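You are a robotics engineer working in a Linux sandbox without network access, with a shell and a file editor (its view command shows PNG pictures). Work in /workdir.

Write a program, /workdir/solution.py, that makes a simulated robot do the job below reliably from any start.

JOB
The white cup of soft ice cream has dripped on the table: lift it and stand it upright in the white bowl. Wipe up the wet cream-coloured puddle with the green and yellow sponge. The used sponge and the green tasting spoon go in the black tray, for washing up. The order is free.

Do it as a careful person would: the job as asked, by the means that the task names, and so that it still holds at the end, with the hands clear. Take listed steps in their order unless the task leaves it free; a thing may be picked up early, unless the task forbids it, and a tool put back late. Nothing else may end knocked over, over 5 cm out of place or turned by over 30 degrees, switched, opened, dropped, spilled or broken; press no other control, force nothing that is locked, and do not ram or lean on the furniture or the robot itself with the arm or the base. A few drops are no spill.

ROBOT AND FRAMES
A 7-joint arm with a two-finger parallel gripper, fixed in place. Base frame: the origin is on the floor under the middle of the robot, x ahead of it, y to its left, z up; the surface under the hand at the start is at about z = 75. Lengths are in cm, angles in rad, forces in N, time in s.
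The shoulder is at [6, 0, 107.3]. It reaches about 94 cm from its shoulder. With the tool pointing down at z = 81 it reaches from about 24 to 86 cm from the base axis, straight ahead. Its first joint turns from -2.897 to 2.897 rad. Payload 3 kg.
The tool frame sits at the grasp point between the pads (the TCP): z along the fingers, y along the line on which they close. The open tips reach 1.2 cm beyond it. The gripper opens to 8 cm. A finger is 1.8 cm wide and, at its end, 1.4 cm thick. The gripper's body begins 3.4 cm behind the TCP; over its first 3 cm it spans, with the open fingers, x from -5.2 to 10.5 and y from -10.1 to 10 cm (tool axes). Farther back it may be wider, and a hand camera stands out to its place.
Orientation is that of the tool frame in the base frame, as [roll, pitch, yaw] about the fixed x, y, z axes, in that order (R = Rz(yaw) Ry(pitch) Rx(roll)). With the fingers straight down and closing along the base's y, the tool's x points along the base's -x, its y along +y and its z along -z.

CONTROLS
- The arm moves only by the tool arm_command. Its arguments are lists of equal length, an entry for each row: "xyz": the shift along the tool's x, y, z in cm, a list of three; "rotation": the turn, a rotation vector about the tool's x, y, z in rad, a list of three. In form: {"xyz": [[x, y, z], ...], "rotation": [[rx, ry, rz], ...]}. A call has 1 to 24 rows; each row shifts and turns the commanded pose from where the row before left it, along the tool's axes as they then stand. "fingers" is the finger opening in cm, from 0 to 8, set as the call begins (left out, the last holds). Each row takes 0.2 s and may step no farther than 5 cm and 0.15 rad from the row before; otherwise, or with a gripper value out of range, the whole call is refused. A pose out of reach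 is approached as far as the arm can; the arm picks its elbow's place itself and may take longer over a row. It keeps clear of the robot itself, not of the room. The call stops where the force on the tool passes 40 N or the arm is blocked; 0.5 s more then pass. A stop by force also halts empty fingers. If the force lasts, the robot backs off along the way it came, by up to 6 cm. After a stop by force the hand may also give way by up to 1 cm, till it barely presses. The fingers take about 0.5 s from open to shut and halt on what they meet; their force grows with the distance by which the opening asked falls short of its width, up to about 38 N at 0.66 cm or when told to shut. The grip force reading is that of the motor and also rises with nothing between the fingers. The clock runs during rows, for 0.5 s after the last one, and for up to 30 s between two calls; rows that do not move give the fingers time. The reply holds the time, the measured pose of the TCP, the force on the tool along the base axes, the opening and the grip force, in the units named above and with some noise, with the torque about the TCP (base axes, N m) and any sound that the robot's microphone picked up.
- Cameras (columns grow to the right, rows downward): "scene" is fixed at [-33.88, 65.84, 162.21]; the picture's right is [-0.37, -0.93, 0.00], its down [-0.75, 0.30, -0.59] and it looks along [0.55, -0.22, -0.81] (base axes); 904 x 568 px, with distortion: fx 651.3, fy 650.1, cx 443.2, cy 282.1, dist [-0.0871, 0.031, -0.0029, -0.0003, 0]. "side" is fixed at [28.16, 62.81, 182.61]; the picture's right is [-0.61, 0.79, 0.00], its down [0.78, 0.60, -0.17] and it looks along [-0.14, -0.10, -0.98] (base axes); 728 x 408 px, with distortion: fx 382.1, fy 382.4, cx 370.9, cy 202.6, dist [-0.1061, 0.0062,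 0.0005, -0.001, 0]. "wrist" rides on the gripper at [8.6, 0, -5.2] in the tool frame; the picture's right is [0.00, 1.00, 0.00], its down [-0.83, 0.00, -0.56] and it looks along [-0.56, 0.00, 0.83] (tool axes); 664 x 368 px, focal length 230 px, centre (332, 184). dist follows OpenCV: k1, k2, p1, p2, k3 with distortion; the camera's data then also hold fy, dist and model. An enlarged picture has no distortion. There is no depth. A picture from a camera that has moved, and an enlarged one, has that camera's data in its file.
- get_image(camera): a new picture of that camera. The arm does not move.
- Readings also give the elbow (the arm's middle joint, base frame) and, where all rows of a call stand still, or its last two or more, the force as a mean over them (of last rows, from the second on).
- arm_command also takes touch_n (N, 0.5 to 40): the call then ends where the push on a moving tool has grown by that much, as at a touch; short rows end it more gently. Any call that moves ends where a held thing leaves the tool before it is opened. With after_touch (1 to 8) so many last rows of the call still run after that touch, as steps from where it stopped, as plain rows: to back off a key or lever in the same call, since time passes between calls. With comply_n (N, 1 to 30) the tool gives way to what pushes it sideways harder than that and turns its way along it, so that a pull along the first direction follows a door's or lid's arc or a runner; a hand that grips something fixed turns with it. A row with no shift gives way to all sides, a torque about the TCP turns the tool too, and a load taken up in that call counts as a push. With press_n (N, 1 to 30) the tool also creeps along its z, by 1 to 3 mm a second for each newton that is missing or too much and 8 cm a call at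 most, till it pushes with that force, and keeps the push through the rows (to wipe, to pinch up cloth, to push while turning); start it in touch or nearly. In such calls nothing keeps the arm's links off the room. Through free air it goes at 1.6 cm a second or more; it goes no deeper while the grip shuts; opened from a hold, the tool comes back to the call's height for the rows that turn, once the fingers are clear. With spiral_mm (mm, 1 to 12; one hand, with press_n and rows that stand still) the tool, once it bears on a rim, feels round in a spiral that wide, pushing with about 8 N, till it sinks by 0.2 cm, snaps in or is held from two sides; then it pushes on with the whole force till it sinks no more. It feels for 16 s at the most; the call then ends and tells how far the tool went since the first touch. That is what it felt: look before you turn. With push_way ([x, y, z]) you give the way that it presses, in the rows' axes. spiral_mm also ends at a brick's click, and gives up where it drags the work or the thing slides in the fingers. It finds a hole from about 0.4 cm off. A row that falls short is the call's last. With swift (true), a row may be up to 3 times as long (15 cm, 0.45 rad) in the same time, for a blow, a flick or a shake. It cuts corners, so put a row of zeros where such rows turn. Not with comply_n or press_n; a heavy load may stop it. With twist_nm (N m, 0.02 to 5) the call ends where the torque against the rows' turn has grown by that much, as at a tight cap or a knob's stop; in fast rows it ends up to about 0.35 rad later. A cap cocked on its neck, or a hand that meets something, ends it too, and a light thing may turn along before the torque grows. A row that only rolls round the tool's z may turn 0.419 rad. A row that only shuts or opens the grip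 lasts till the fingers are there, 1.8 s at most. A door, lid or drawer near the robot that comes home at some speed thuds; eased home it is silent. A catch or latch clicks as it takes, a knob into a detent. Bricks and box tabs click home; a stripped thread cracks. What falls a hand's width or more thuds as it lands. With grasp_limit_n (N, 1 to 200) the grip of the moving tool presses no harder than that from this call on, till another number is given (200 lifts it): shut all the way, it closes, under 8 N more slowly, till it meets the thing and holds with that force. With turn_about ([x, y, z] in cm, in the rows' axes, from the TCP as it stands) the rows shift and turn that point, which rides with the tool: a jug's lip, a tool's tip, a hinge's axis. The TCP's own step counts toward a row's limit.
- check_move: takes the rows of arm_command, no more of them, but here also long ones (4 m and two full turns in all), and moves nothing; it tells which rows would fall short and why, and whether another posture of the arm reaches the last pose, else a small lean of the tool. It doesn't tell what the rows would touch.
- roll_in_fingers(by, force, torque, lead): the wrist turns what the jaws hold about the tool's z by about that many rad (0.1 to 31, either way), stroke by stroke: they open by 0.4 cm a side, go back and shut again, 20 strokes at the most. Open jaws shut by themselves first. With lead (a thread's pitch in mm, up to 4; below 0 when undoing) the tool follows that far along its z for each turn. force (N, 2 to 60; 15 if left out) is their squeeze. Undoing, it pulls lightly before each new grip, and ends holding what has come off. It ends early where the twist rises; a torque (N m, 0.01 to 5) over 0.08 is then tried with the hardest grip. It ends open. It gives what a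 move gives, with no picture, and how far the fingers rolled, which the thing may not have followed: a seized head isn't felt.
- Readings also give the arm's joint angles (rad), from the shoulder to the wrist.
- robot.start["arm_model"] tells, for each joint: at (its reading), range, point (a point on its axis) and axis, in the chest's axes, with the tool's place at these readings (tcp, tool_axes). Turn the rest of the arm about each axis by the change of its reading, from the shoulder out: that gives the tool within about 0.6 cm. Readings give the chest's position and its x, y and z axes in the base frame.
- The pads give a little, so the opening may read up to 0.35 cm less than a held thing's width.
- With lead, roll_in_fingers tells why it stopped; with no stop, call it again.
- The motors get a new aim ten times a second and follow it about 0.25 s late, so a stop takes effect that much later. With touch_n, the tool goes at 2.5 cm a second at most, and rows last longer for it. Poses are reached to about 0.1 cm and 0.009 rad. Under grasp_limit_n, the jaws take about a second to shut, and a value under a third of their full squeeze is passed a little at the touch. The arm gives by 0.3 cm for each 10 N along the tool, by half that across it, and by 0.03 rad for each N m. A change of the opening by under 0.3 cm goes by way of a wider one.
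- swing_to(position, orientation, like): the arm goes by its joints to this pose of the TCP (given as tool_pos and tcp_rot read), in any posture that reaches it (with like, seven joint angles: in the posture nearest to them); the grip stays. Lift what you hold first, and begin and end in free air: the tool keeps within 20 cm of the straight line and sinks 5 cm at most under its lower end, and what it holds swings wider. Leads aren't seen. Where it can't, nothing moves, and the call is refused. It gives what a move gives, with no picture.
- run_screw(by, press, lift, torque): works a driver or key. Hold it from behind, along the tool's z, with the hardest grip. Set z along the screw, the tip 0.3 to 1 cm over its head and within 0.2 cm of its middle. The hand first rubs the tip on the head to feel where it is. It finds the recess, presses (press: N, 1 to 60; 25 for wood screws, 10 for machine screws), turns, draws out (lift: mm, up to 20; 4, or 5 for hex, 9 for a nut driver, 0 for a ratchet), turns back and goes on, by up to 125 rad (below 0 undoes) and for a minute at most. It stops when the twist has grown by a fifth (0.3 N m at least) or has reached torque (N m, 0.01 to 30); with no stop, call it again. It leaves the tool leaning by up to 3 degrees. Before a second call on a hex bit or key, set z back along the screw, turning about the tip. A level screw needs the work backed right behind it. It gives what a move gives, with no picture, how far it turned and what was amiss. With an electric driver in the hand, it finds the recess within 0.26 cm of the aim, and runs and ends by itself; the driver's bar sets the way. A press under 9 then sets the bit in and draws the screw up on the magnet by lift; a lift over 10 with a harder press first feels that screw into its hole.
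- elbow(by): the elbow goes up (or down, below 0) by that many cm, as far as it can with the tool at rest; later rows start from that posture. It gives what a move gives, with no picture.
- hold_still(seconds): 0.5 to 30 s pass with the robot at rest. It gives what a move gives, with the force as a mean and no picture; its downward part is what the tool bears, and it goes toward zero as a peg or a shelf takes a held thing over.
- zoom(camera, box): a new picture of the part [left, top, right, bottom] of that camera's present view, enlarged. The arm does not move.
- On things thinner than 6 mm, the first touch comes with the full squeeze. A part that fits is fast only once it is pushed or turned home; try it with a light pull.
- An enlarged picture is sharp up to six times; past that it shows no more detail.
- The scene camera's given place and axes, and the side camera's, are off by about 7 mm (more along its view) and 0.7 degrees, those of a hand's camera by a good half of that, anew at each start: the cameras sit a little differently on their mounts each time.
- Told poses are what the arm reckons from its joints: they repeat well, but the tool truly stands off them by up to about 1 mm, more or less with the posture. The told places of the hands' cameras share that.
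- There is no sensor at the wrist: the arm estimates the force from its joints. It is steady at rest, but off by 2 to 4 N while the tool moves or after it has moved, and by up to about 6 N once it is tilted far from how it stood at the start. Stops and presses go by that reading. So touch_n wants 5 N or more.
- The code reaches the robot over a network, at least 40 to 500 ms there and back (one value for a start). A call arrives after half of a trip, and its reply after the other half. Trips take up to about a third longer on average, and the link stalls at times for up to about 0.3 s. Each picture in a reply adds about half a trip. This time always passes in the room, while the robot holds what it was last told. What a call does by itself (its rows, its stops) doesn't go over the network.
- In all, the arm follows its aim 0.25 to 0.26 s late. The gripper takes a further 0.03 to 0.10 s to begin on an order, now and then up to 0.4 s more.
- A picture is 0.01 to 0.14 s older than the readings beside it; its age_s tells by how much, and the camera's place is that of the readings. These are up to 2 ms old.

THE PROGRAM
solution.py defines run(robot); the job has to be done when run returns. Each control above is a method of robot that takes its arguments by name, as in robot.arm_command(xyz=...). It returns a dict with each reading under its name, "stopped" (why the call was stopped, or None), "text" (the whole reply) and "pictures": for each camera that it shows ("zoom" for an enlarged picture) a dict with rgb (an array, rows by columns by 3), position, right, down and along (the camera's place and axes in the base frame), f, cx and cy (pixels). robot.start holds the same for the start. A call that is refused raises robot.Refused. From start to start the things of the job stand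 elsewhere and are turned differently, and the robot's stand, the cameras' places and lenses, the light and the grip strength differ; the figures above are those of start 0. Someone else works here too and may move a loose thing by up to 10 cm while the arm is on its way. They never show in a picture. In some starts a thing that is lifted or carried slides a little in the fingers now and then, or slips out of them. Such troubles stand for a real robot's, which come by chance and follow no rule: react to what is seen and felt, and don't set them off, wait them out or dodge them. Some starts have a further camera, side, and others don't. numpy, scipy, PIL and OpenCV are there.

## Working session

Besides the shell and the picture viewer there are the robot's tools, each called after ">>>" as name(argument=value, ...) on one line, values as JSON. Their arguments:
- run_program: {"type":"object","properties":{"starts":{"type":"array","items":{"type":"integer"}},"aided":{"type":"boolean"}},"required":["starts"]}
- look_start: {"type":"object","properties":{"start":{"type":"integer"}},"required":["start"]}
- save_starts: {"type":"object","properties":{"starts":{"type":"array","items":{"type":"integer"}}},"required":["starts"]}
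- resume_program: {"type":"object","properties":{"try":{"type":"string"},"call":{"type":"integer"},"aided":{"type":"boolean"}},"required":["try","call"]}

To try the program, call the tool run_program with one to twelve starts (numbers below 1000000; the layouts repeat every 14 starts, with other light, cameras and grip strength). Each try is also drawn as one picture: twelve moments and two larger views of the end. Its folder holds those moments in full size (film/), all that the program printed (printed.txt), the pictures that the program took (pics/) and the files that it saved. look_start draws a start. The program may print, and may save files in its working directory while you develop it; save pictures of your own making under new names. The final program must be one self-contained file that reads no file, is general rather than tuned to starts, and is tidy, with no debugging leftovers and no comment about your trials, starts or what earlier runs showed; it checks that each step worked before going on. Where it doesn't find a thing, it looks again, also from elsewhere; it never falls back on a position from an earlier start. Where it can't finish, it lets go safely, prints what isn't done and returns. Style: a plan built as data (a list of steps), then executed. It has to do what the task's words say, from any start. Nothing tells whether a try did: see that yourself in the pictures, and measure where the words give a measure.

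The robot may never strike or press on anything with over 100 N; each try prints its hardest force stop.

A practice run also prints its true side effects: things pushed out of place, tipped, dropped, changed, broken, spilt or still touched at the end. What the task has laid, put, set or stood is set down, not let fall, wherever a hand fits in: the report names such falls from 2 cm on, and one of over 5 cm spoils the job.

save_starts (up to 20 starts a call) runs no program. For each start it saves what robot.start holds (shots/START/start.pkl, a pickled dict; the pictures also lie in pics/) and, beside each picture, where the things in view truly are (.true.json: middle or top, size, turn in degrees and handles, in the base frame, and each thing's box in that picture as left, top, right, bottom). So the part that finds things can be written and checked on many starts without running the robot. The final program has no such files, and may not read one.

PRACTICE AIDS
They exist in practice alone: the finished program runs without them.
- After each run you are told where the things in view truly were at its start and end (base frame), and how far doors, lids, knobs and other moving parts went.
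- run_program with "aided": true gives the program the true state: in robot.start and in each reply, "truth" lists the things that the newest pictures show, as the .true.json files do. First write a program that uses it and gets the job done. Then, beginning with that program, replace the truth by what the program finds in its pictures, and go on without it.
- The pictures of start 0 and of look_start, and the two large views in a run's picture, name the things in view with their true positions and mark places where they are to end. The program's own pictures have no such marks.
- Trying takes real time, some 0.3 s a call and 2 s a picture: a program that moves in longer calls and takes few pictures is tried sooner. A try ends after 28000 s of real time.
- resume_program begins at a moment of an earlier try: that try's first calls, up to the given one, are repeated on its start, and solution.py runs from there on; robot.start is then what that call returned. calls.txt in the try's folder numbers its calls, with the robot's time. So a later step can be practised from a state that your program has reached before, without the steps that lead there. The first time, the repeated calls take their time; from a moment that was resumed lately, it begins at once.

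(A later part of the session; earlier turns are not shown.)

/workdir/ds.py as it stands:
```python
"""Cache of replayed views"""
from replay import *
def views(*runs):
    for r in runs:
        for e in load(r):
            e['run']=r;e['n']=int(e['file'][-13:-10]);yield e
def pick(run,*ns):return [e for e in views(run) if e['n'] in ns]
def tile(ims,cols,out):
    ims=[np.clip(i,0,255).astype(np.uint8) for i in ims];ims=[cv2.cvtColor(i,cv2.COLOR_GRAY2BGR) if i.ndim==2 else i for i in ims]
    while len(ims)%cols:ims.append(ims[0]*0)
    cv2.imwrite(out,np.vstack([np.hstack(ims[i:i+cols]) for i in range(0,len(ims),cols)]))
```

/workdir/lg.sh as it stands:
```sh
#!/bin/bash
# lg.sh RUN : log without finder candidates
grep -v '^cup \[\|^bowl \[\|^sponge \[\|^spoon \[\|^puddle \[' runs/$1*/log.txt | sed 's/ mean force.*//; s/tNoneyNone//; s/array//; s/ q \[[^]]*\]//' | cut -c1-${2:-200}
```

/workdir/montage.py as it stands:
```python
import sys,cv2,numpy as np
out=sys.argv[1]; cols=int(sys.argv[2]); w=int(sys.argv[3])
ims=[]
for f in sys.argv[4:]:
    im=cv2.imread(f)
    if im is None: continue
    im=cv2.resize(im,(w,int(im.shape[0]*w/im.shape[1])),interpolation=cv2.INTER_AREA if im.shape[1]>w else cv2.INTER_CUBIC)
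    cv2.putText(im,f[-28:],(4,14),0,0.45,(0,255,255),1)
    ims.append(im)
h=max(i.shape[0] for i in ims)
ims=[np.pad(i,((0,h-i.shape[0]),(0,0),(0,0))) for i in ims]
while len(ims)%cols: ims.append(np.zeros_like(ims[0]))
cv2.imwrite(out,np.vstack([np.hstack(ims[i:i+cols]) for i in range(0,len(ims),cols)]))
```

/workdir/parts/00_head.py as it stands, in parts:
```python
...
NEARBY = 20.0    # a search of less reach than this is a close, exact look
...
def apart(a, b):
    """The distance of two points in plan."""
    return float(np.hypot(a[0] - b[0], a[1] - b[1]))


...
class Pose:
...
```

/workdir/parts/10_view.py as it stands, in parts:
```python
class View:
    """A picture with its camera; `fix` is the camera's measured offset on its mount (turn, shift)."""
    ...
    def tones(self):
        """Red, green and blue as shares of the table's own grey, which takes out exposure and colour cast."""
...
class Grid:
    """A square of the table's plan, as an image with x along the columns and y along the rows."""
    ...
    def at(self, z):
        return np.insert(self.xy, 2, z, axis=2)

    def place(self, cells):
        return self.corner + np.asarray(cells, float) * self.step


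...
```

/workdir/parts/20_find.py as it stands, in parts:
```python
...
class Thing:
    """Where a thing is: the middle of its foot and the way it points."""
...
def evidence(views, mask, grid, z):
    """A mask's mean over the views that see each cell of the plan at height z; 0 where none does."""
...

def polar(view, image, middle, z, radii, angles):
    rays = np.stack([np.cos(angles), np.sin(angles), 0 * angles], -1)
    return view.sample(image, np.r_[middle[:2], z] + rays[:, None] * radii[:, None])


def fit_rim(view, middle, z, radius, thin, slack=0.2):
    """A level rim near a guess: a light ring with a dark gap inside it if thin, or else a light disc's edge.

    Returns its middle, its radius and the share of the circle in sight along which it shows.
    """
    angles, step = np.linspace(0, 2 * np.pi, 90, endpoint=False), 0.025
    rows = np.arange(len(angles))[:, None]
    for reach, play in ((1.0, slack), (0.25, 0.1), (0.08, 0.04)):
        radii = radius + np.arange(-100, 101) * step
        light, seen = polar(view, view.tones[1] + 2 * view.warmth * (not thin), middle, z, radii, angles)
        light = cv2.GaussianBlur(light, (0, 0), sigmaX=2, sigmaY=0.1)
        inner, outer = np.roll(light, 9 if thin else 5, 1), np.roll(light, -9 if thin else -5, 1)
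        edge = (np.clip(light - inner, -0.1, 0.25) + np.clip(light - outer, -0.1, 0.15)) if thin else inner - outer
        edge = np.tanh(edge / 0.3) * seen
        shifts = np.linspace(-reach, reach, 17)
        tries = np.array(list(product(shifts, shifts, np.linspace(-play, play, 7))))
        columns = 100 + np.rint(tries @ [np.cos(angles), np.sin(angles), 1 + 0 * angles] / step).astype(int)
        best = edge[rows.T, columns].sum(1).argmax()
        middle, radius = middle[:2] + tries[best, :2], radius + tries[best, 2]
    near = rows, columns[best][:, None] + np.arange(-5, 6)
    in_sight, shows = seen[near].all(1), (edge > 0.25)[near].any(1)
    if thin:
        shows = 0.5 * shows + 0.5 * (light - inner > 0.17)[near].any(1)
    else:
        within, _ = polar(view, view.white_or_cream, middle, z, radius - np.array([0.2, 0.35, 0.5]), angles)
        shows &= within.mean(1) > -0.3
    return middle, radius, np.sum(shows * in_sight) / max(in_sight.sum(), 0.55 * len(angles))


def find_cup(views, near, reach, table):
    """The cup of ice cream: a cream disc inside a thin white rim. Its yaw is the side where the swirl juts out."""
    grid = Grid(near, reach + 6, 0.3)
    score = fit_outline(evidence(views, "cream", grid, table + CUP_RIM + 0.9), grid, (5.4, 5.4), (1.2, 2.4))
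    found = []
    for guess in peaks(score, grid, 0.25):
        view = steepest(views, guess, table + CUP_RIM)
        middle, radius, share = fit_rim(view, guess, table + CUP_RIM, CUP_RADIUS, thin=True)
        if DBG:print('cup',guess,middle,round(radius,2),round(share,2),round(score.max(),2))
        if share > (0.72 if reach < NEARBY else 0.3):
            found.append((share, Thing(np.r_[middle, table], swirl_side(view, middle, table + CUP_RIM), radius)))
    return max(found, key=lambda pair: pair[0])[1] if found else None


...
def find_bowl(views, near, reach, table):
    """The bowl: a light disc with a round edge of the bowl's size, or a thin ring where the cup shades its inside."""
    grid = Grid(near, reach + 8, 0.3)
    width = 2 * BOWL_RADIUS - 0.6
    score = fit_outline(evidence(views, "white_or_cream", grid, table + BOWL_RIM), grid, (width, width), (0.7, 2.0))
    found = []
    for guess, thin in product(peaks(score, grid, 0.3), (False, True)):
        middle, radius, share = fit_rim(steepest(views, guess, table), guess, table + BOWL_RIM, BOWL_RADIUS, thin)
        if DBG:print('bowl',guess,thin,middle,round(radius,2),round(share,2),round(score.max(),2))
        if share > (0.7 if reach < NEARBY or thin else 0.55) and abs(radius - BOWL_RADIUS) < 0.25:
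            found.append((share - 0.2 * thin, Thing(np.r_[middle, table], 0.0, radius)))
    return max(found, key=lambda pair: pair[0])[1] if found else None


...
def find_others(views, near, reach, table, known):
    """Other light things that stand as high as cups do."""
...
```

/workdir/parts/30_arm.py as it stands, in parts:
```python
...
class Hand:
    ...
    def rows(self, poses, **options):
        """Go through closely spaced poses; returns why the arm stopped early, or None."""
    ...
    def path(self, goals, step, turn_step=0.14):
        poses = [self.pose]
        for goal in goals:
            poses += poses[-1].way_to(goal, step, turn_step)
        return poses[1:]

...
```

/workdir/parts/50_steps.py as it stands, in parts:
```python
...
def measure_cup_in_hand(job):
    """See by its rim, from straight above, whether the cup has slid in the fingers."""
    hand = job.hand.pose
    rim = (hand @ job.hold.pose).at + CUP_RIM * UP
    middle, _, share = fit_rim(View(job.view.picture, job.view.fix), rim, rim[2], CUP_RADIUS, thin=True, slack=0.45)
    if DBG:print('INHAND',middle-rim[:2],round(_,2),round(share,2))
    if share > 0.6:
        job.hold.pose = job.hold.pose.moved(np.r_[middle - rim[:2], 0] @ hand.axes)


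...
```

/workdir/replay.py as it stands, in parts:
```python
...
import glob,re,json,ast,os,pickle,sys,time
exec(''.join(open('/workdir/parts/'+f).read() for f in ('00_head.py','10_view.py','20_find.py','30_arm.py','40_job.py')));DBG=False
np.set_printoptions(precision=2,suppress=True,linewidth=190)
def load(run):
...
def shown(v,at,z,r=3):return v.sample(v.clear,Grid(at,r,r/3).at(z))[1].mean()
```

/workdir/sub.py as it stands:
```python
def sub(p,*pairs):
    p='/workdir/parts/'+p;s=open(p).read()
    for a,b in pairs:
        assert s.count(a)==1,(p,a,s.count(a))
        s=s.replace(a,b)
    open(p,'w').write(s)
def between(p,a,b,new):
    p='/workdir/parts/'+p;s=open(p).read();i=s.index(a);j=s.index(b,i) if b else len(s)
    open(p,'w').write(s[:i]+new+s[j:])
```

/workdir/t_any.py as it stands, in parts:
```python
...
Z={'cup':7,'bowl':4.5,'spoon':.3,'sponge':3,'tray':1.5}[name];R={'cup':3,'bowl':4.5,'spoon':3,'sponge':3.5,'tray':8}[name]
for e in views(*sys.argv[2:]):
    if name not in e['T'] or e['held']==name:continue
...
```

```bash
cd /workdir; ./lg.sh 011_start2 230 | grep -v '^tray' | sed -n 20,135p
```

```text
===== stand the cup in the bowl False
 24.5 [41.02, 79.49, 94.87] F [0.4, -1.0, -1.8] o 8.01 0.0 swing 
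FOUND bowl 1 (([44.99, 80.73, 75.  ]), 0, 5.55) err -0.21 +0.13
 28.4 [26.15, 44.49, 94.86] F [1.4, -0.3, -3.0] o 8.01 0.1 swing 
FOUND cup 1 (([30.15, 45.61, 75.  ]), 280, 3.56) err -0.15 +0.11
FOUND cup 1 (([30.14, 45.6 , 75.  ]), 280, 3.55) err -0.16 +0.10
FOUND spoon 1 (([42.31, 33.43, 75.  ]), 42, 0.0) err -0.09 +0.13
FOUND tray 1 (([13.89, 53.44, 75.  ]), 78, 0.0) err +0.69 -0.06
 30.6 [29.9, 45.63, 91.56] F [0.5, -0.1, -1.7] o 8.01 0.1 swing 
FOUND cup 1 (([30.13, 45.63, 75.  ]), 275, 3.56) err -0.17 +0.13
 31.9 [29.87, 45.61, 85.62] F [0.6, 0.7, 0.2] o 8.01 0.2 {'fingers': 8.0} 
FOUND cup 1 (([30.11, 45.55, 75.  ]), 265, 3.57) err -0.19 +0.05
 33.3 [29.83, 45.55, 81.64] F [-0.7, -0.8, -1.6] o 8.01 0.1  
FOUND cup 1 (([30.07, 45.5 , 75.  ]), 180, 3.58) err -0.23 +0.00
 35.9 [29.81, 45.53, 81.64] F [-0.4, -1.1, -1.8] o 6.66 9.6 {'fingers': 6.1, 'grasp_limit_n': 12}  cup[30.3, 45.6, 80.4]t0y89.0
 38.0 [29.79, 45.48, 86.26] F [0.8, -0.3, -5.5] o 6.66 9.0   cup[30.3, 45.5, 85.0]t0y89.0
 39.4 [29.86, 45.48, 90.59] F [1.3, -0.3, -4.4] o 6.66 10.0   cup[30.4, 45.5, 89.4]t0y89.0
 41.5 [31.34, 54.7, 90.61] F [0.2, 0.0, -2.1] o 6.06 0.1   cup[30.8, 48.5, 80.4]t0y85.0 stopped in row 8: the held thing left the tool; the commanded pose is now the measured one
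SETBACK stopped in row 8: the held thing left the tool; the commanded pose is now the measured one
 43.0 [31.34, 54.7, 90.62] F [0.3, 0.3, -2.6] o 6.06 0.1  
 44.6 [31.34, 54.7, 90.62] F [0.4, 0.2, -2.6] o 7.98 0.1 {'fingers': 8.0, 'grasp_limit_n': 200} 
 46.3 [29.79, 54.5, 99.91] F [-0.7, -0.8, -1.3] o 7.98 0.1  
 49.5 [41.06, 79.41, 94.9] F [0.1, 0.0, -2.7] o 7.98 0.0 swing 
FOUND bowl 1 (([45.  , 80.76, 75.  ]), 0, 5.55) err -0.20 +0.16
 52.9 [27.67, 53.4, 94.88] F [-1.6, -0.5, -1.0] o 7.98 0.2 swing 
FOUND cup 1 (([30.7 , 48.59, 75.  ]), 280, 3.54) err -0.10 +0.09
 54.2 [26.73, 47.33, 94.88] F [0.4, 0.6, -2.7] o 7.98 0.0 swing 
FOUND cup 1 (([30.67, 48.65, 75.  ]), 275, 3.54) err -0.13 +0.15
FOUND cup 1 (([30.66, 48.64, 75.  ]), 275, 3.55) err -0.14 +0.14
FOUND spoon 1 (([42.33, 33.41, 75.  ]), 42, 0.0) err -0.07 +0.11
FOUND tray 1 (([13.89, 53.44, 75.  ]), 78, 0.0) err +0.69 -0.06
 56.4 [30.41, 48.64, 91.63] F [-0.4, -0.2, -2.6] o 7.98 0.0 swing 
FOUND cup 1 (([30.66, 48.64, 75.  ]), 270, 3.56) err -0.14 +0.14
 57.9 [30.37, 48.62, 85.53] F [-0.4, 1.2, -2.1] o 7.98 0.1 {'fingers': 8.0} 
FOUND cup 1 (([30.63, 48.6 , 75.  ]), 270, 3.57) err -0.17 +0.10
 59.1 [30.36, 48.56, 81.6] F [0.8, -1.1, -1.7] o 7.98 0.1  
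FOUND cup 1 (([30.55, 48.55, 75.  ]), 255, 3.58) err -0.25 +0.05
 61.4 [30.35, 48.55, 81.62] F [0.8, -0.9, -2.2] o 6.6 10.2 {'fingers': 6.1, 'grasp_limit_n': 12}  cup[30.8, 48.6, 80.4]t0y85.0
 63.6 [30.28, 48.54, 86.36] F [0.5, -0.2, -5.3] o 6.6 10.2   cup[30.8, 48.6, 85.1]t0y85.0
 65.0 [30.26, 48.55, 90.55] F [1.8, -0.3, -4.5] o 6.6 10.0   cup[30.8, 48.6, 89.3]t0y85.0
 69.3 [34.63, 76.19, 90.71] F [1.1, -0.5, -3.4] o 6.6 10.4   cup[35.1, 76.4, 89.5]t0y106.0
FOUND bowl 1 None 
 71.8 [34.71, 76.2, 98.63] F [0.2, -0.2, -3.4] o 6.6 10.2   cup[35.1, 76.4, 97.2]t3y105.0
FOUND bowl 1 (([45.02, 80.72, 75.  ]), 0, 5.58) err -0.18 +0.12
INHAND [0.02 0.18] 3.41 0.78
 72.8 [34.59, 76.15, 98.69] F [1.0, -0.1, -3.4] o 6.6 9.8   cup[35.0, 76.4, 97.3]t3y105.0
 75.6 [44.79, 80.41, 87.75] F [1.4, 0.5, -3.6] o 6.6 10.5   cup[45.2, 80.7, 86.4]t3y115.0
 76.4 [44.79, 80.43, 86.76] F [1.8, -0.6, -2.9] o 6.6 10.6   cup[45.2, 80.7, 85.4]t3y116.0
 79.5 [44.7, 80.45, 83.05] F [0.6, 1.1, -3.0] o 6.6 10.6 {'touch_n': 5}  cup[45.1, 80.7, 81.7]t3y116.0
 82.3 [44.71, 80.46, 82.59] F [1.4, 1.7, -0.6] o 6.6 10.7 {'touch_n': 5}  cup[45.1, 80.7, 81.2]t3y116.0 stopped in row 11: the force on the tool changed by as much as was asked; the commanded pose now lies on the row's line, as fa
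 84.1 [44.71, 80.46, 82.59] F [1.0, 1.2, -1.1] o 8.01 0.0 {'fingers': 8.0, 'grasp_limit_n': 200}  cup[44.9, 80.9, 81.1]t0y116.0
 85.9 [43.48, 79.52, 91.76] F [1.1, -1.0, -2.5] o 8.01 0.1  
 87.5 [40.97, 79.49, 94.8] F [0.2, 0.0, -2.8] o 8.01 0.1 swing 
FOUND cup 1 (([44.74, 81.11, 75.7 ]), 300, 3.52) err -0.16 +0.21
FOUND bowl 1 None 
 88.5 [41.06, 79.45, 94.87] F [0.0, 0.3, -1.9] o 8.01 0.2  
FOUND bowl 1 (([45.  , 80.72, 75.  ]), 0, 5.4) err -0.20 +0.12
 89.4 [40.76, 79.73, 94.88] F [0.6, 0.7, -1.5] o 8.01 0.1  
FOUND cup 1 (([44.76, 81.09, 75.7 ]), 305, 3.54) err -0.14 +0.19
FOUND cup 1 (([44.75, 81.09, 75.7 ]), 305, 3.53) err -0.15 +0.19
FOUND bowl 1 None 
FOUND sponge 1 None 
 91.2 [44.55, 80.99, 92.32] F [1.3, 0.6, -0.9] o 8.01 0.1 swing 
FOUND cup 1 (([44.77, 81.05, 75.7 ]), 305, 3.53) err -0.13 +0.15
 92.7 [44.5, 80.84, 86.28] F [1.6, 0.2, -0.6] o 8.01 0.0 {'fingers': 8.0} 
FOUND cup 1 (([44.77, 81.09, 75.7 ]), 295, 3.54) err -0.13 +0.19
 94.0 [44.53, 80.82, 82.27] F [0.7, 0.1, -1.5] o 8.01 0.0  
FOUND cup 1 (([44.72, 81.05, 75.7 ]), 215, 3.49) err -0.18 +0.15
 96.7 [44.54, 80.82, 82.28] F [0.6, 0.7, -1.1] o 6.6 10.3 {'fingers': 6.1, 'grasp_limit_n': 12}  cup[44.9, 81.0, 81.1]t0y116.0
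 98.8 [44.54, 80.92, 86.01] F [0.6, 0.6, 0.4] o 6.03 0.4   cup[45.1, 80.9, 81.1]t0y115.0 stopped in row 8: the held thing left the tool; the commanded pose is now the measured one
SETBACK stopped in row 8: the held thing left the tool; the commanded pose is now the measured one
100.3 [44.52, 80.93, 85.96] F [0.6, 1.1, -0.3] o 6.03 0.4   cup[45.0, 80.9, 81.1]t0y115.0
101.9 [44.52, 80.93, 85.96] F [0.0, 1.6, -1.4] o 8.01 0.1 {'fingers': 8.0, 'grasp_limit_n': 200} 
103.5 [43.31, 79.99, 95.19] F [0.6, 0.2, -0.9] o 8.01 0.1  
===== put the spoon in the tray False
106.6 [9.47, 51.1, 94.87] F [-0.4, 0.5, -2.5] o 8.01 0.1 swing 
FOUND tray 1 (([13.01, 53.58, 75.  ]), 78, 0.0) err -0.19 +0.08
109.1 [38.15, 33.65, 94.84] F [-1.3, -0.7, -2.0] o 8.01 0.0 swing 
FOUND spoon 1 (([42.3 , 33.45, 75.  ]), 43, 0.0) err -0.10 +0.15
FOUND spoon 1 (([42.31, 33.46, 75.  ]), 43, 0.0) err -0.09 +0.16
111.8 [42.49, 33.64, 86.13] F [0.0, 1.0, -1.4] o 8.01 0.1 swing 
FOUND spoon 1 (([42.35, 33.51, 75.  ]), 44, 0.0) err -0.05 +0.21
113.2 [42.6, 33.8, 80.29] F [0.6, -1.4, -2.9] o 3.0 0.0 {'fingers': 3.0} 
FOUND spoon 1 (([42.46, 33.59, 75.  ]), 44, 0.0) err +0.06 +0.29
114.3 [42.57, 33.71, 76.62] F [0.1, -0.6, -1.7] o 3.0 0.1  
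FOUND spoon 1 (([42.52, 33.64, 75.  ]), 44, 0.0) err +0.12 +0.34
117.8 [42.56, 33.68, 76.25] F [0.6, -0.2, -1.4] o 3.0 0.3 {'touch_n': 5}  stopped in row 13: the force on the tool changed by as much as was asked; the commanded pose now lies on the row's line, as far along as the tool got
118.6 [42.56, 33.69, 76.25] F [0.4, -0.2, -1.9] o 3.0 0.0  
120.8 [42.58, 33.69, 76.26] F [0.4, -0.3, -1.8] o 0.6 27.8 {'fingers': 0.0, 'grasp_limit_n': 20}  spoon[42.4, 33.4, 75.3]t0y44.0
122.9 [42.55, 33.66, 80.98] F [0.1, -0.2, -3.3] o 0.6 28.6   spoon[42.3, 33.4, 80.0]t0y44.0
123.9 [42.56, 33.67, 80.97] F [0.1, -0.1, -3.4] o 0.6 28.4  
129.5 [16.93, 58.71, 83.74] F [-0.2, -0.3, -1.8] o 0.6 28.0   spoon[16.5, 58.8, 82.8]t0y-8.0
130.4 [14.81, 60.79, 83.94] F [0.2, -0.7, -2.1] o 0.6 28.2   spoon[14.3, 60.9, 83.0]t0y-12.0
FOUND tray 1 (([13.09, 53.54, 75.  ]), 79, 0.0) err -0.11 +0.04
131.7 [14.7, 60.86, 84.1] F [-0.1, -0.9, -1.9] o 0.6 27.7   spoon[14.2, 61.0, 83.1]t0y-12.0
132.9 [14.88, 60.87, 80.86] F [0.2, -1.0, -0.9] o 0.6 27.5   spoon[14.4, 61.0, 79.9]t0y-12.0
133.7 [14.9, 60.87, 80.89] F [-1.0, -0.7, -0.9] o 0.6 28.1   spoon[14.4, 61.0, 79.9]t1y-12.0
136.7 [14.85, 60.85, 77.42] F [-0.2, -0.2, -1.4] o 0.6 27.8 {'touch_n': 5}  spoon[14.4, 61.0, 76.4]t1y-12.0
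139.9 [14.83, 60.92, 76.64] F [-0.6, -0.6, -0.8] o 0.6 27.6 {'touch_n': 5}  spoon[14.3, 61.0, 75.7]t0y-12.0 stopped in row 13: the force on the tool changed by as much as was asked; the commanded pose now lies on the row's line, a
141.5 [14.83, 60.92, 76.65] F [0.2, 0.3, -1.4] o 3.0 0.1 {'fingers': 3.0, 'grasp_limit_n': 200}  spoon[14.4, 61.1, 75.6]t0y-12.0 tray[13.3, 53.6, 75.8]t0y-12.0
143.4 [14.81, 60.87, 88.73] F [-0.6, -1.4, -2.6] o 3.0 0.0  
148.1 [9.7, 51.1, 94.84] F [-1.2, 0.7, -1.2] o 3.0 0.0 swing 
FOUND tray 1 (([13.07, 53.76, 75.  ]), 78, 0.0) err -0.23 +0.16
FOUND spoon 1 (([14.21, 61.25, 75.4 ]), -11, 0.0) err -0.19 +0.15
===== wipe up the puddle False
150.8 [17.63, 72.92, 94.85] F [-0.1, -0.7, -1.0] o 3.0 0.1 swing 
FOUND sponge 1 (([21.08, 75.21, 75.  ]), 96, 0.0) err -0.22 +0.11
FOUND cup 1 None 
FOUND bowl 1 None 
FOUND spoon 1 None 
FOUND sponge 1 (([21.1, 75.2, 75. ]), 96, 0.0) err -0.20 +0.10
FOUND tray 1 (([13.23, 54.52, 75.  ]), 78, 0.0) err -0.07 +0.92
154.0 [21.04, 75.21, 87.62] F [0.0, 0.2, -1.9] o 3.0 0.1 swing 
FOUND sponge 1 (([21.13, 75.3 , 75.  ]), 96, 0.0) err -0.17 +0.20
155.6 [21.12, 75.27, 81.59] F [0.3, 0.3, -2.5] o 7.98 0.0 {'fingers': 8.0} 
FOUND sponge 1 (([21.12, 75.4 , 75.  ]), 97, 0.0) err -0.18 +0.30
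```

View /workdir/runs/011_start2/film.png

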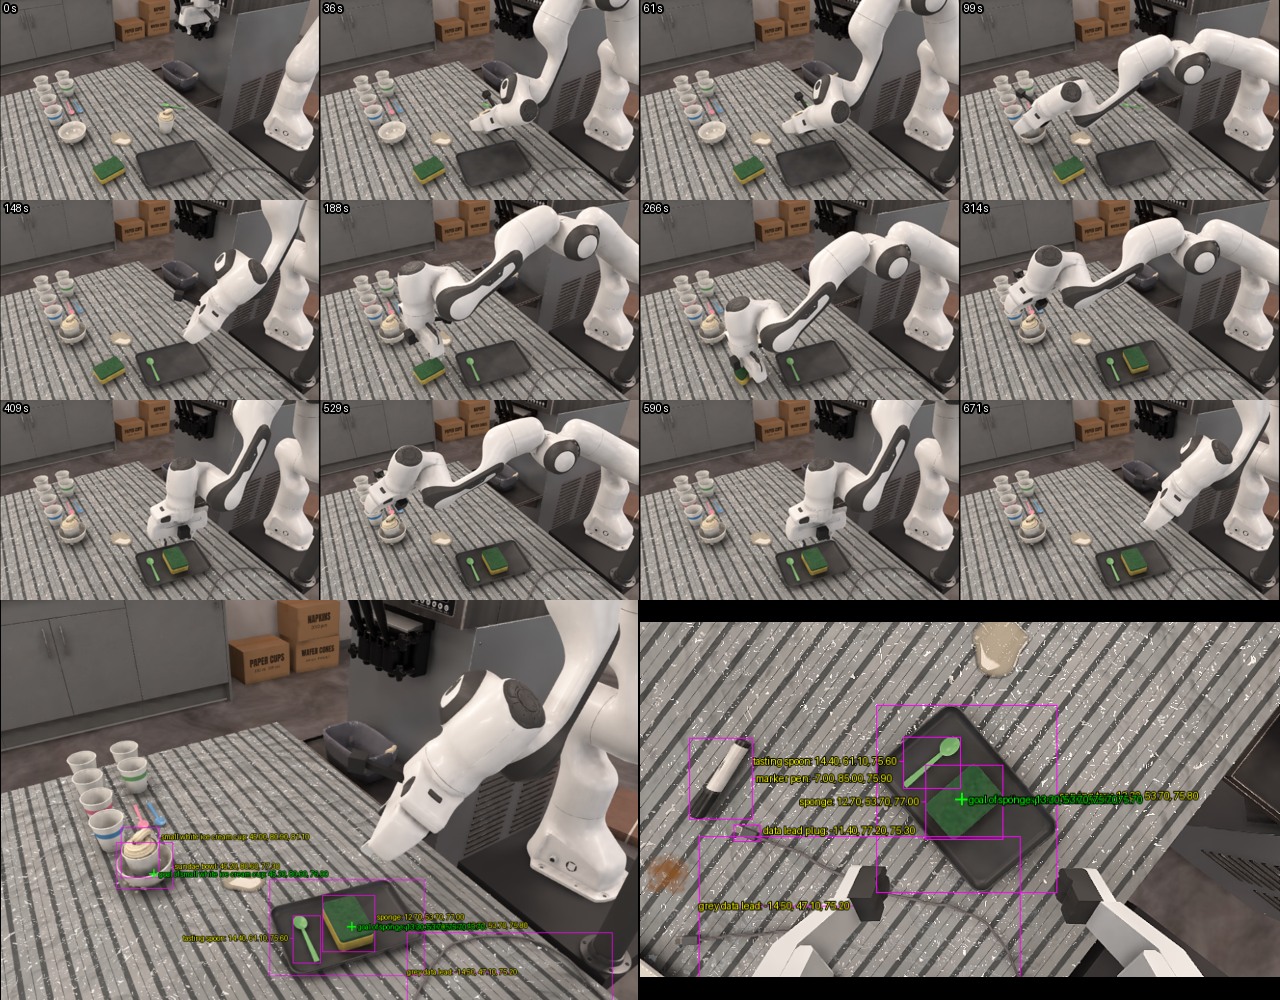

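```bash
cd /workdir; cat > t_a.py <<'E'
from ds import *
ims=[]
for r in sys.argv[1:]:
    E=list(islice(views(r),5));V=[e['view'] for e in E];T=E[-1]['T']
    mid=np.r_[np.mean([T[k][0] for k in T],0)[:2],75]
    o=find_others(V,mid,45,75.,[Thing(T['cup'][0],0,3.55),Thing(T['bowl'][0],0,5.5)]);print(r,[t.at[:2] for t in o])
    g=Grid(mid,45,.3);w=np.repeat((128+127*evidence(V,'white',g,81.5))[...,None],3,2).astype(np.uint8)
    for t in o:cv2.circle(w,tuple(((t.at[:2]-g.corner)/.3).astype(int)),13,(0,0,255))
    ims+=[w]
    for v in V[:4]:ims.append(128+127*evidence([v],'white',g,81.5))
tile(ims,5,'v/a.png')
E
python3 t_a.py 011_start1 011_start2 011_start3; N=4 python3 t_any.py bowl 011_start2 | cut -c1-330; cp v/a.png v/b.png; python3 t_a.py 011_start1 011_start2 011_start3 >/dev/null
```

```text
011_start1 [array([54.98, 85.56]), array([ 9.98, 16.26])]
011_start2 [array([12.48, 12.6 ]), array([ 4.08, 12.6 ]), array([ 8.28, 17.4 ]), array([58.68, 85.5 ])]
011_start3 [array([10.28,  7.96]), array([ 3.08, 10.36]), array([54.68, 85.66]), array([ 9.98, 14.26]), array([65.18, 85.66]), array([15.68, 11.26]), array([62.48, 79.96]), array([50.48, 80.86]), array([73.88, 85.96])]
011_start2 59 cup 0.84 h 26 d 10  [45.2 80.6] ['[45.3 80.7] False [45.09 80.73] 5.56 0.68 0.38', '[45.3 80.7] True [45.09 80.76] 5.35 0.38 0.38'] None
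011_start2 73 None 1.0 h 29 d 1 cupin [45.2 80.6] ['[45.  80.4] False [44.99 80.77] 5.57 0.38 0.51', '[45.  80.4] True [45.   80.77] 5.4 0.65 0.51', '[37.8 65.1] False [37.26 64.78] 5.16 0.53 0.51', '[37.8 65.1] True [38.05 64.85] 5.63 0.25 0.51'] None
011_start2 79 None 1.0 h 28 d 2 cupin [45.2 80.6] ['[45.3 81. ] False [45.04 80.74] 5.55 0.3 0.47', '[45.3 81. ] True [45.03 80.71] 5.41 0.63 0.47'] None
011_start2 82 None 0.96 h 22 d 2 cupin [45.2 80.6] ['[45.6 81. ] False [45.06 80.7 ] 5.57 0.28 0.43', '[45.6 81. ] True [45.06 80.69] 5.43 0.69 0.43'] None
011_start2 84 None 0.82 h 18 d 2 cupin [45.2 80.6] [] None
011_start2 240 None 1.0 h 42 d 9 cupin [45.2 80.6] ['[36. 66.] False [36.09 66.02] 5.19 0.14 0.46', '[36. 66.] True [34.96 66.63] 5.51 0.31 0.46', '[45.  80.4] False [44.98 80.76] 5.58 0.27 0.46', '[45.  80.4] True [45.02 80.82] 5.35 0.59 0.46'] None
9 3 [0.25 0.25 0.25]
```

View /workdir/v/a.png

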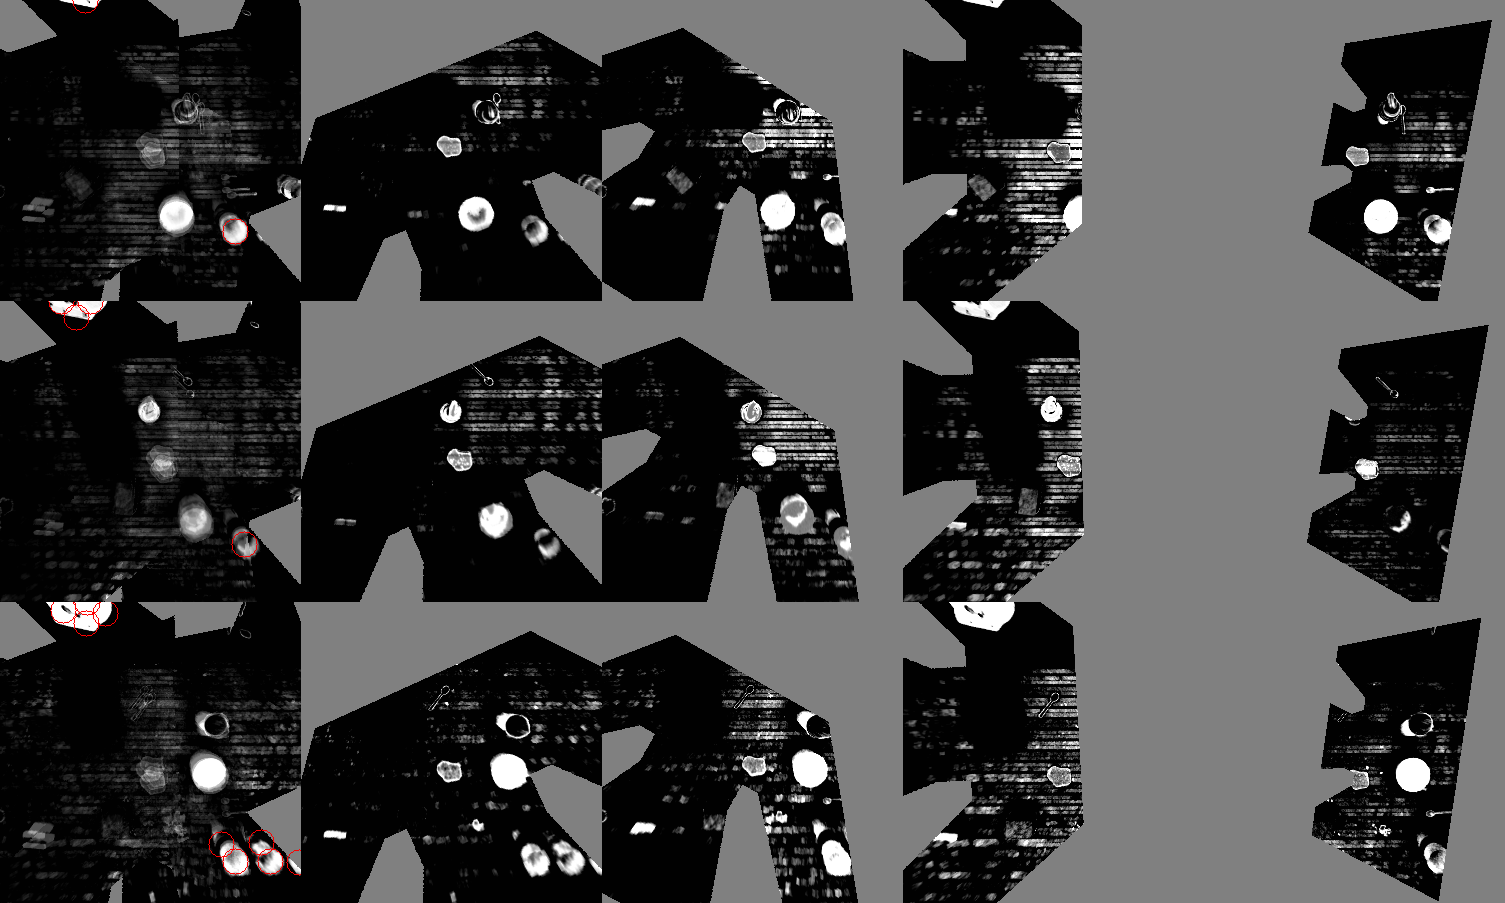

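View /workdir/v/b.png

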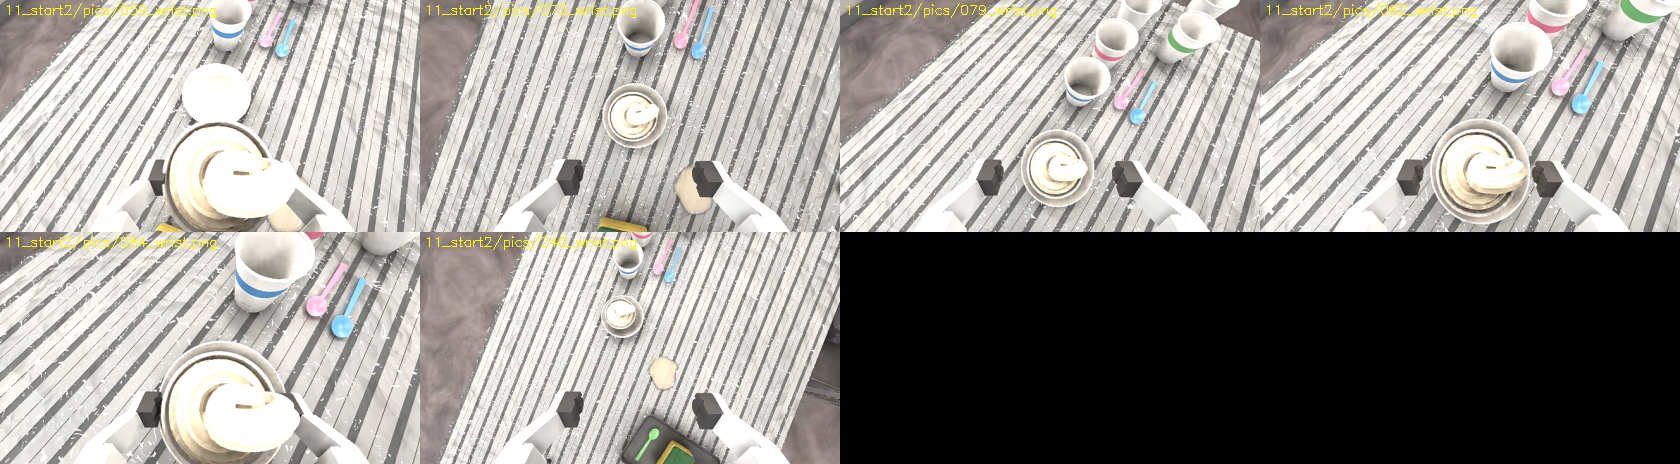

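```bash
cd /workdir; cat > mkds.py <<'E'
"""mkds.py runs... : add distinct views to the cache ds.pkl"""
from ds import *
D=pickle.load(open('ds.pkl','rb')) if os.path.exists('ds.pkl') else {}
for e in views(*sys.argv[1:]):
    v=e['view'];key=(e['run'].split('_')[1],tuple(np.round(v.place/2)),round(e['pose'].yaw*3),e['held'],tuple(tuple(np.round(e['T'][k][0]/2)) for k in sorted(e['T'])))
    if key not in D:D[key]=dict(e,view=({k:x for k,x in v.picture.items() if k!='rgb'},v.fix,v.hidden),pose=(e['pose'].at,e['pose'].axes))
pickle.dump(D,open('ds.pkl','wb'));print(len(D))
E
cat >> ds.py <<'E'
def cached(*starts):
    for k,e in pickle.load(open('/workdir/ds.pkl','rb')).items():
        if starts and k[0][5:] not in starts:continue
        pic,fix,hid=e['view']
        yield dict(e,view=View(dict(pic,rgb=cv2.imread(e['file'])[...,::-1].copy()),fix,hid),pose=Pose(*e['pose']))
E
python3 mkds.py 011_start1 011_start2 011_start3 009_start0 009_start8; sed -i 's/for e in views(\*sys.argv\[2:\]):/for e in cached(*sys.argv[2:]):/' t_any.py
cat > t_rim.py <<'E'
from ds import *
rng=np.random.default_rng(0);R={}
for e in cached():
    v=e['view'];T=e['T'];cin=apart(T['cup'][0],T['bowl'][0])<2 and e['held']!='cup'
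    def add(k,at,z,r,thin):
        if shown(v,at,z,r*.8)<.75 or apart(at,v.place)>13 or v.place[2]<z+8:return
        m,rad,s=fit_rim(v,at[:2]+rng.uniform(-.4,.4,2),z,r,thin)
        if 'false' in k and abs(rad-r)>.25:return
        R.setdefault(k,[]).append((round(float(s),2),e['run'][-2:],e['n']))
    add('bowl thin' if cin else 'bowl disc',T['bowl'][0],79.5,5.5,cin)
    if e['held']!='cup' and T['cup'][0][2]>80:add('cup',T['cup'][0],82.35+.7*cin,3.55,True)
    for at in [np.array([32,64.5,0])]+[v.place+np.r_[rng.uniform(-9,9,2),0] for _ in range(2)]:
        if min(apart(at,T[k][0]) for k in('cup','bowl'))>4:
            add('false thin',at,79.5,5.5,True);add('false disc',at,79.5,5.5,False);add('false cup',at,82.35,3.55,True)
for k,x in sorted(R.items()):x.sort(reverse='false' in k);print(k,len(x),x[:5],np.median([a[0] for a in x]))
E
python3 t_rim.py
```

```text
232
bowl disc 13 [(0.67, 't2', 59), (0.83, 't8', 30), (0.96, 't8', 20), (0.98, 't2', 40), (1.0, 't0', 18)] 1.0
bowl thin 23 [(0.49, 't2', 234), (0.59, 't2', 240), (0.61, 't2', 362), (0.63, 't2', 79), (0.65, 't2', 73)] 0.92
cup 58 [(0.64, 't2', 240), (0.7, 't8', 27), (0.76, 't8', 15), (0.78, 't0', 177), (0.78, 't8', 214)] 0.93
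false cup 268 [(0.56, 't1', 7), (0.55, 't8', 134), (0.55, 't3', 54), (0.55, 't0', 41), (0.54, 't3', 7)] 0.33
false disc 169 [(0.41, 't3', 25), (0.29, 't8', 46), (0.28, 't0', 23), (0.27, 't8', 10), (0.27, 't2', 240)] 0.04
false thin 252 [(0.55, 't2', 49), (0.54, 't3', 125), (0.52, 't0', 27), (0.5, 't3', 54), (0.49, 't3', 98)] 0.27
```

```bash
cd /workdir; cp parts/20_find.py /tmp/20_old.py; cat > ed.py <<'E'
from sub import *
between('20_find.py','''    near = rows, columns[best]''','def find_cup','''    light, seen = polar(view, image, middle, z, radius + np.linspace(-0.35, 0.35, 15), angles)
    steps = np.array([np.roll(light[:, 2:11] - light[:, :9] if False else (light[:, 4:9] - light[:, :5] if thin else light[:, 3:8] - light[:, 7:12]), k, 0) for k in range(-W, W + 1)])
    shows = AGG(steps, axis=0).max(1) > TH[thin]
    if not thin:
        within, _ = polar(view, view.tones[1], middle, z, radius - np.array([0.2, 0.35, 0.5]), angles)
        shows &= within.min(1) > WI
    return middle, radius, np.sum(shows & seen.all(1)) / max(seen.all(1).sum(), 0.55 * len(angles))


''')
sub('20_find.py',('''    rows = np.arange(len(angles))[:, None]
''','''    image = view.tones[1] + 2 * view.warmth * (not thin)
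'''),('polar(view, view.tones[1] + 2 * view.warmth * (not thin), middle','polar(view, image, middle'),('edge[rows.T, columns]','edge[np.arange(len(angles)), columns]'))
E
python3 ed.py
cat > t_rim2.py <<'E'
from ds import *
import replay
src=open('t_rim.py').read().replace('cached()','CACHE');CACHE=list(cached())
for W,AGG,TH,WI in [(2,np.median,{True:.07,False:.05},.9),(2,np.min,{True:.03,False:.02},.9),(1,np.min,{True:.05,False:.02},.95),(3,np.median,{True:.09,False:.04},.95)]:
    replay.W,replay.AGG,replay.TH,replay.WI=W,AGG,TH,WI;print(W,AGG.__name__,TH,WI);exec(src.replace('x[:5]','x[:3]'))
E
python3 t_rim2.py
```

```text
2 median {True: 0.07, False: 0.05} 0.9
bowl disc 13 [(0.78, 't2', 59), (0.81, 't8', 30), (1.0, 't0', 18)] 1.0
bowl thin 23 [(0.47, 't2', 234), (0.81, 't8', 264), (0.83, 't2', 240)] 1.0
cup 58 [(0.55, 't8', 27), (0.75, 't1', 26), (0.77, 't3', 27)] 0.9
false cup 268 [(0.56, 't8', 264), (0.52, 't3', 173), (0.52, 't3', 120)] 0.24
false disc 169 [(0.56, 't3', 98), (0.47, 't8', 134), (0.46, 't3', 25)] 0.2
false thin 252 [(0.52, 't3', 125), (0.46, 't2', 49), (0.45, 't0', 157)] 0.18
2 min {True: 0.03, False: 0.02} 0.9
bowl disc 13 [(0.69, 't8', 30), (0.82, 't2', 59), (0.93, 't8', 20)] 1.0
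bowl thin 23 [(0.74, 't8', 264), (0.85, 't2', 84), (0.91, 't2', 234)] 1.0
cup 58 [(0.46, 't8', 27), (0.69, 't8', 18), (0.71, 't3', 27)] 0.86
false cup 268 [(0.42, 't3', 5), (0.36, 't8', 61), (0.35, 't8', 18)] 0.14
false disc 169 [(0.36, 't8', 134), (0.31, 't2', 255), (0.3, 't2', 14)] 0.1
false thin 252 [(0.4, 't3', 125), (0.25, 't3', 98), (0.24, 't2', 49)] 0.09
1 min {True: 0.05, False: 0.02} 0.95
bowl disc 13 [(0.73, 't8', 30), (0.85, 't2', 59), (0.95, 't8', 20)] 1.0
bowl thin 23 [(0.62, 't2', 234), (0.76, 't8', 264), (0.88, 't2', 240)] 1.0
cup 58 [(0.51, 't8', 27), (0.73, 't3', 27), (0.73, 't8', 18)] 0.88
false cup 268 [(0.49, 't3', 5), (0.42, 't2', 234), (0.41, 't3', 173)] 0.19
false disc 169 [(0.43, 't8', 134), (0.41, 't3', 7), (0.39, 't3', 98)] 0.14
false thin 252 [(0.41, 't3', 125), (0.32, 't2', 49), (0.27, 't3', 98)] 0.12
3 median {True: 0.09, False: 0.04} 0.95
bowl disc 13 [(0.81, 't8', 30), (0.86, 't2', 59), (1.0, 't0', 18)] 1.0
bowl thin 23 [(0.14, 't2', 234), (0.53, 't2', 240), (0.81, 't2', 84)] 1.0
cup 58 [(0.55, 't8', 27), (0.71, 't2', 240), (0.75, 't1', 26)] 0.9
false cup 268 [(0.47, 't8', 18), (0.47, 't1', 7), (0.46, 't3', 173)] 0.2
false disc 169 [(0.52, 't3', 98), (0.5, 't8', 134), (0.46, 't3', 7)] 0.19
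false thin 252 [(0.51, 't3', 125), (0.46, 't2', 49), (0.41, 't0', 157)] 0.13
```

```bash
cd /workdir; cat > ed.py <<'E'
from sub import *
between('20_find.py','''    steps = np.array([np.roll''','def find_cup','''    steps = light[:, 4:9] - light[:, :5] if thin else light[:, 3:8] - light[:, 7:12]
    lasting = np.min([np.roll(steps, k, 0) for k in range(-2, 3)], 0)    # specks and stripes don't follow the circle
    shows = lasting.max(1) > 0.03 if thin else (lasting.max(1) > 0.02) & (light[:, :4].min(1) > 0.9)
    return middle, radius, np.sum(shows & seen.all(1)) / max(seen.all(1).sum(), 0.55 * len(angles))


''')
sub('20_find.py',('if share > (0.72 if reach < NEARBY else 0.3):','if share > (0.55 if reach < NEARBY else 0.2):'),
('if share > (0.7 if reach < NEARBY or thin else 0.55) and','if share > 0.55 and'))
sub('50_steps.py',('if share > 0.6:','if share > 0.5:'))
E
python3 ed.py; python3 t_rim.py; cat t_find.py; ls shots
```

```text
bowl disc 13 [(0.69, 't8', 30), (0.82, 't2', 59), (0.93, 't8', 20), (1.0, 't0', 18), (1.0, 't0', 35)] 1.0
bowl thin 23 [(0.74, 't8', 264), (0.85, 't2', 84), (0.91, 't2', 234), (0.94, 't2', 240), (0.96, 't0', 57)] 1.0
cup 58 [(0.46, 't8', 27), (0.69, 't8', 18), (0.71, 't3', 27), (0.75, 't1', 26), (0.76, 't0', 27)] 0.86
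false cup 268 [(0.42, 't3', 5), (0.36, 't8', 61), (0.35, 't8', 18), (0.34, 't2', 362), (0.34, 't2', 231)] 0.14
false disc 169 [(0.36, 't8', 134), (0.31, 't2', 255), (0.31, 't2', 240), (0.3, 't2', 14), (0.28, 't3', 98)] 0.1
false thin 252 [(0.4, 't3', 125), (0.25, 't3', 98), (0.24, 't2', 49), (0.23, 't8', 18), (0.22, 't8', 46)] 0.09
import pickle,time,sys
exec(''.join(open('parts/'+f).read() for f in ('00_head.py','10_view.py','20_find.py')))
DBG=len(sys.argv)>1
np.set_printoptions(precision=2,suppress=True,linewidth=190)
def fingers(p,rot,o=8):
    R=Rotation.from_euler('xyz',rot).as_matrix()
    return [np.array(p)+np.array([[x,s*(o/2+y),z] for x in(-1.2,1.2) for y,z in((-.3,1.5),(1.7,1.5),(-.3,-3.6),(3.0,-3.6))])@R.T for s in(-1,1)]
N={'cup':'small white ice cream cup','bowl':'sundae bowl','spoon':'tasting spoon','sponge':'sponge','tray':'serving tray','puddle':None}
def truth(st):
    T={t['name']:t for t in st['truth']}
    T['tasting spoon']=min([t for t in st['truth'] if t['name']=='tasting spoon'],key=lambda t:t['centre'][0]);return T
def err(k,f,T):
    if f is None:return f'{k} NONE'
    if k=='puddle':return f'{k} {f.at[:2].round(1)} r{f.radius:.1f}'
    t=T[N[k]];e=f.at[:2]-t['centre'][:2];y=np.degrees(f.yaw)
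    if k=='sponge':
        c=np.array(t['corners'])[:,:2];d=[c[1]-c[0],c[2]-c[1]];d=max(d,key=np.linalg.norm);y=(y-np.degrees(np.arctan2(d[1],d[0]))+90)%180-90
    elif k=='tray':y=(y-t['yaw'])%180-90
    else:y=(y-t['yaw']+180)%360-180
    return f'{k} {e[0]:+.2f} {e[1]:+.2f}'+(f' y{y:.0f}' if k!='bowl' else '')+(f' r{f.radius:.2f}' if f.radius else '')
if __name__=='__main__':
  for s in [int(a) for a in sys.argv[1:]] or [2,3,4,7,11,13,14,15]:
    o=pickle.load(open(f'runs/004_start{s}/out.pkl','rb'));V=o['views'];T=truth(o['start'])
    mk=lambda v:View(v['pic'],o['fix']['wrist'],fingers(v['tool_pos'],v['tcp_rot']))
    vs=[mk(V[i]) for i in (0,1,2,3,5)];t=time.time()
    print(s,'survey',' | '.join(err(k,globals()['find_'+k](vs,[27,60],45,75.),T) for k in N),round(time.time()-t,1))
    print(s,'close ',' | '.join(err(k,globals()['find_'+k]([mk([v for v in V if v['tag']==(N[k] or 's4')][0])],T[N[k]]['centre'] if N[k] else [30,62],12,75.),T) for k in N))
    print(s,'scene ',' | '.join(err(k,globals()['find_'+k]([View(o['start']['pictures']['scene'])],[27,60],45,75.),T) for k in N))
0
1
10
11
12
13
2
3
4
5
6
7
8
9
```

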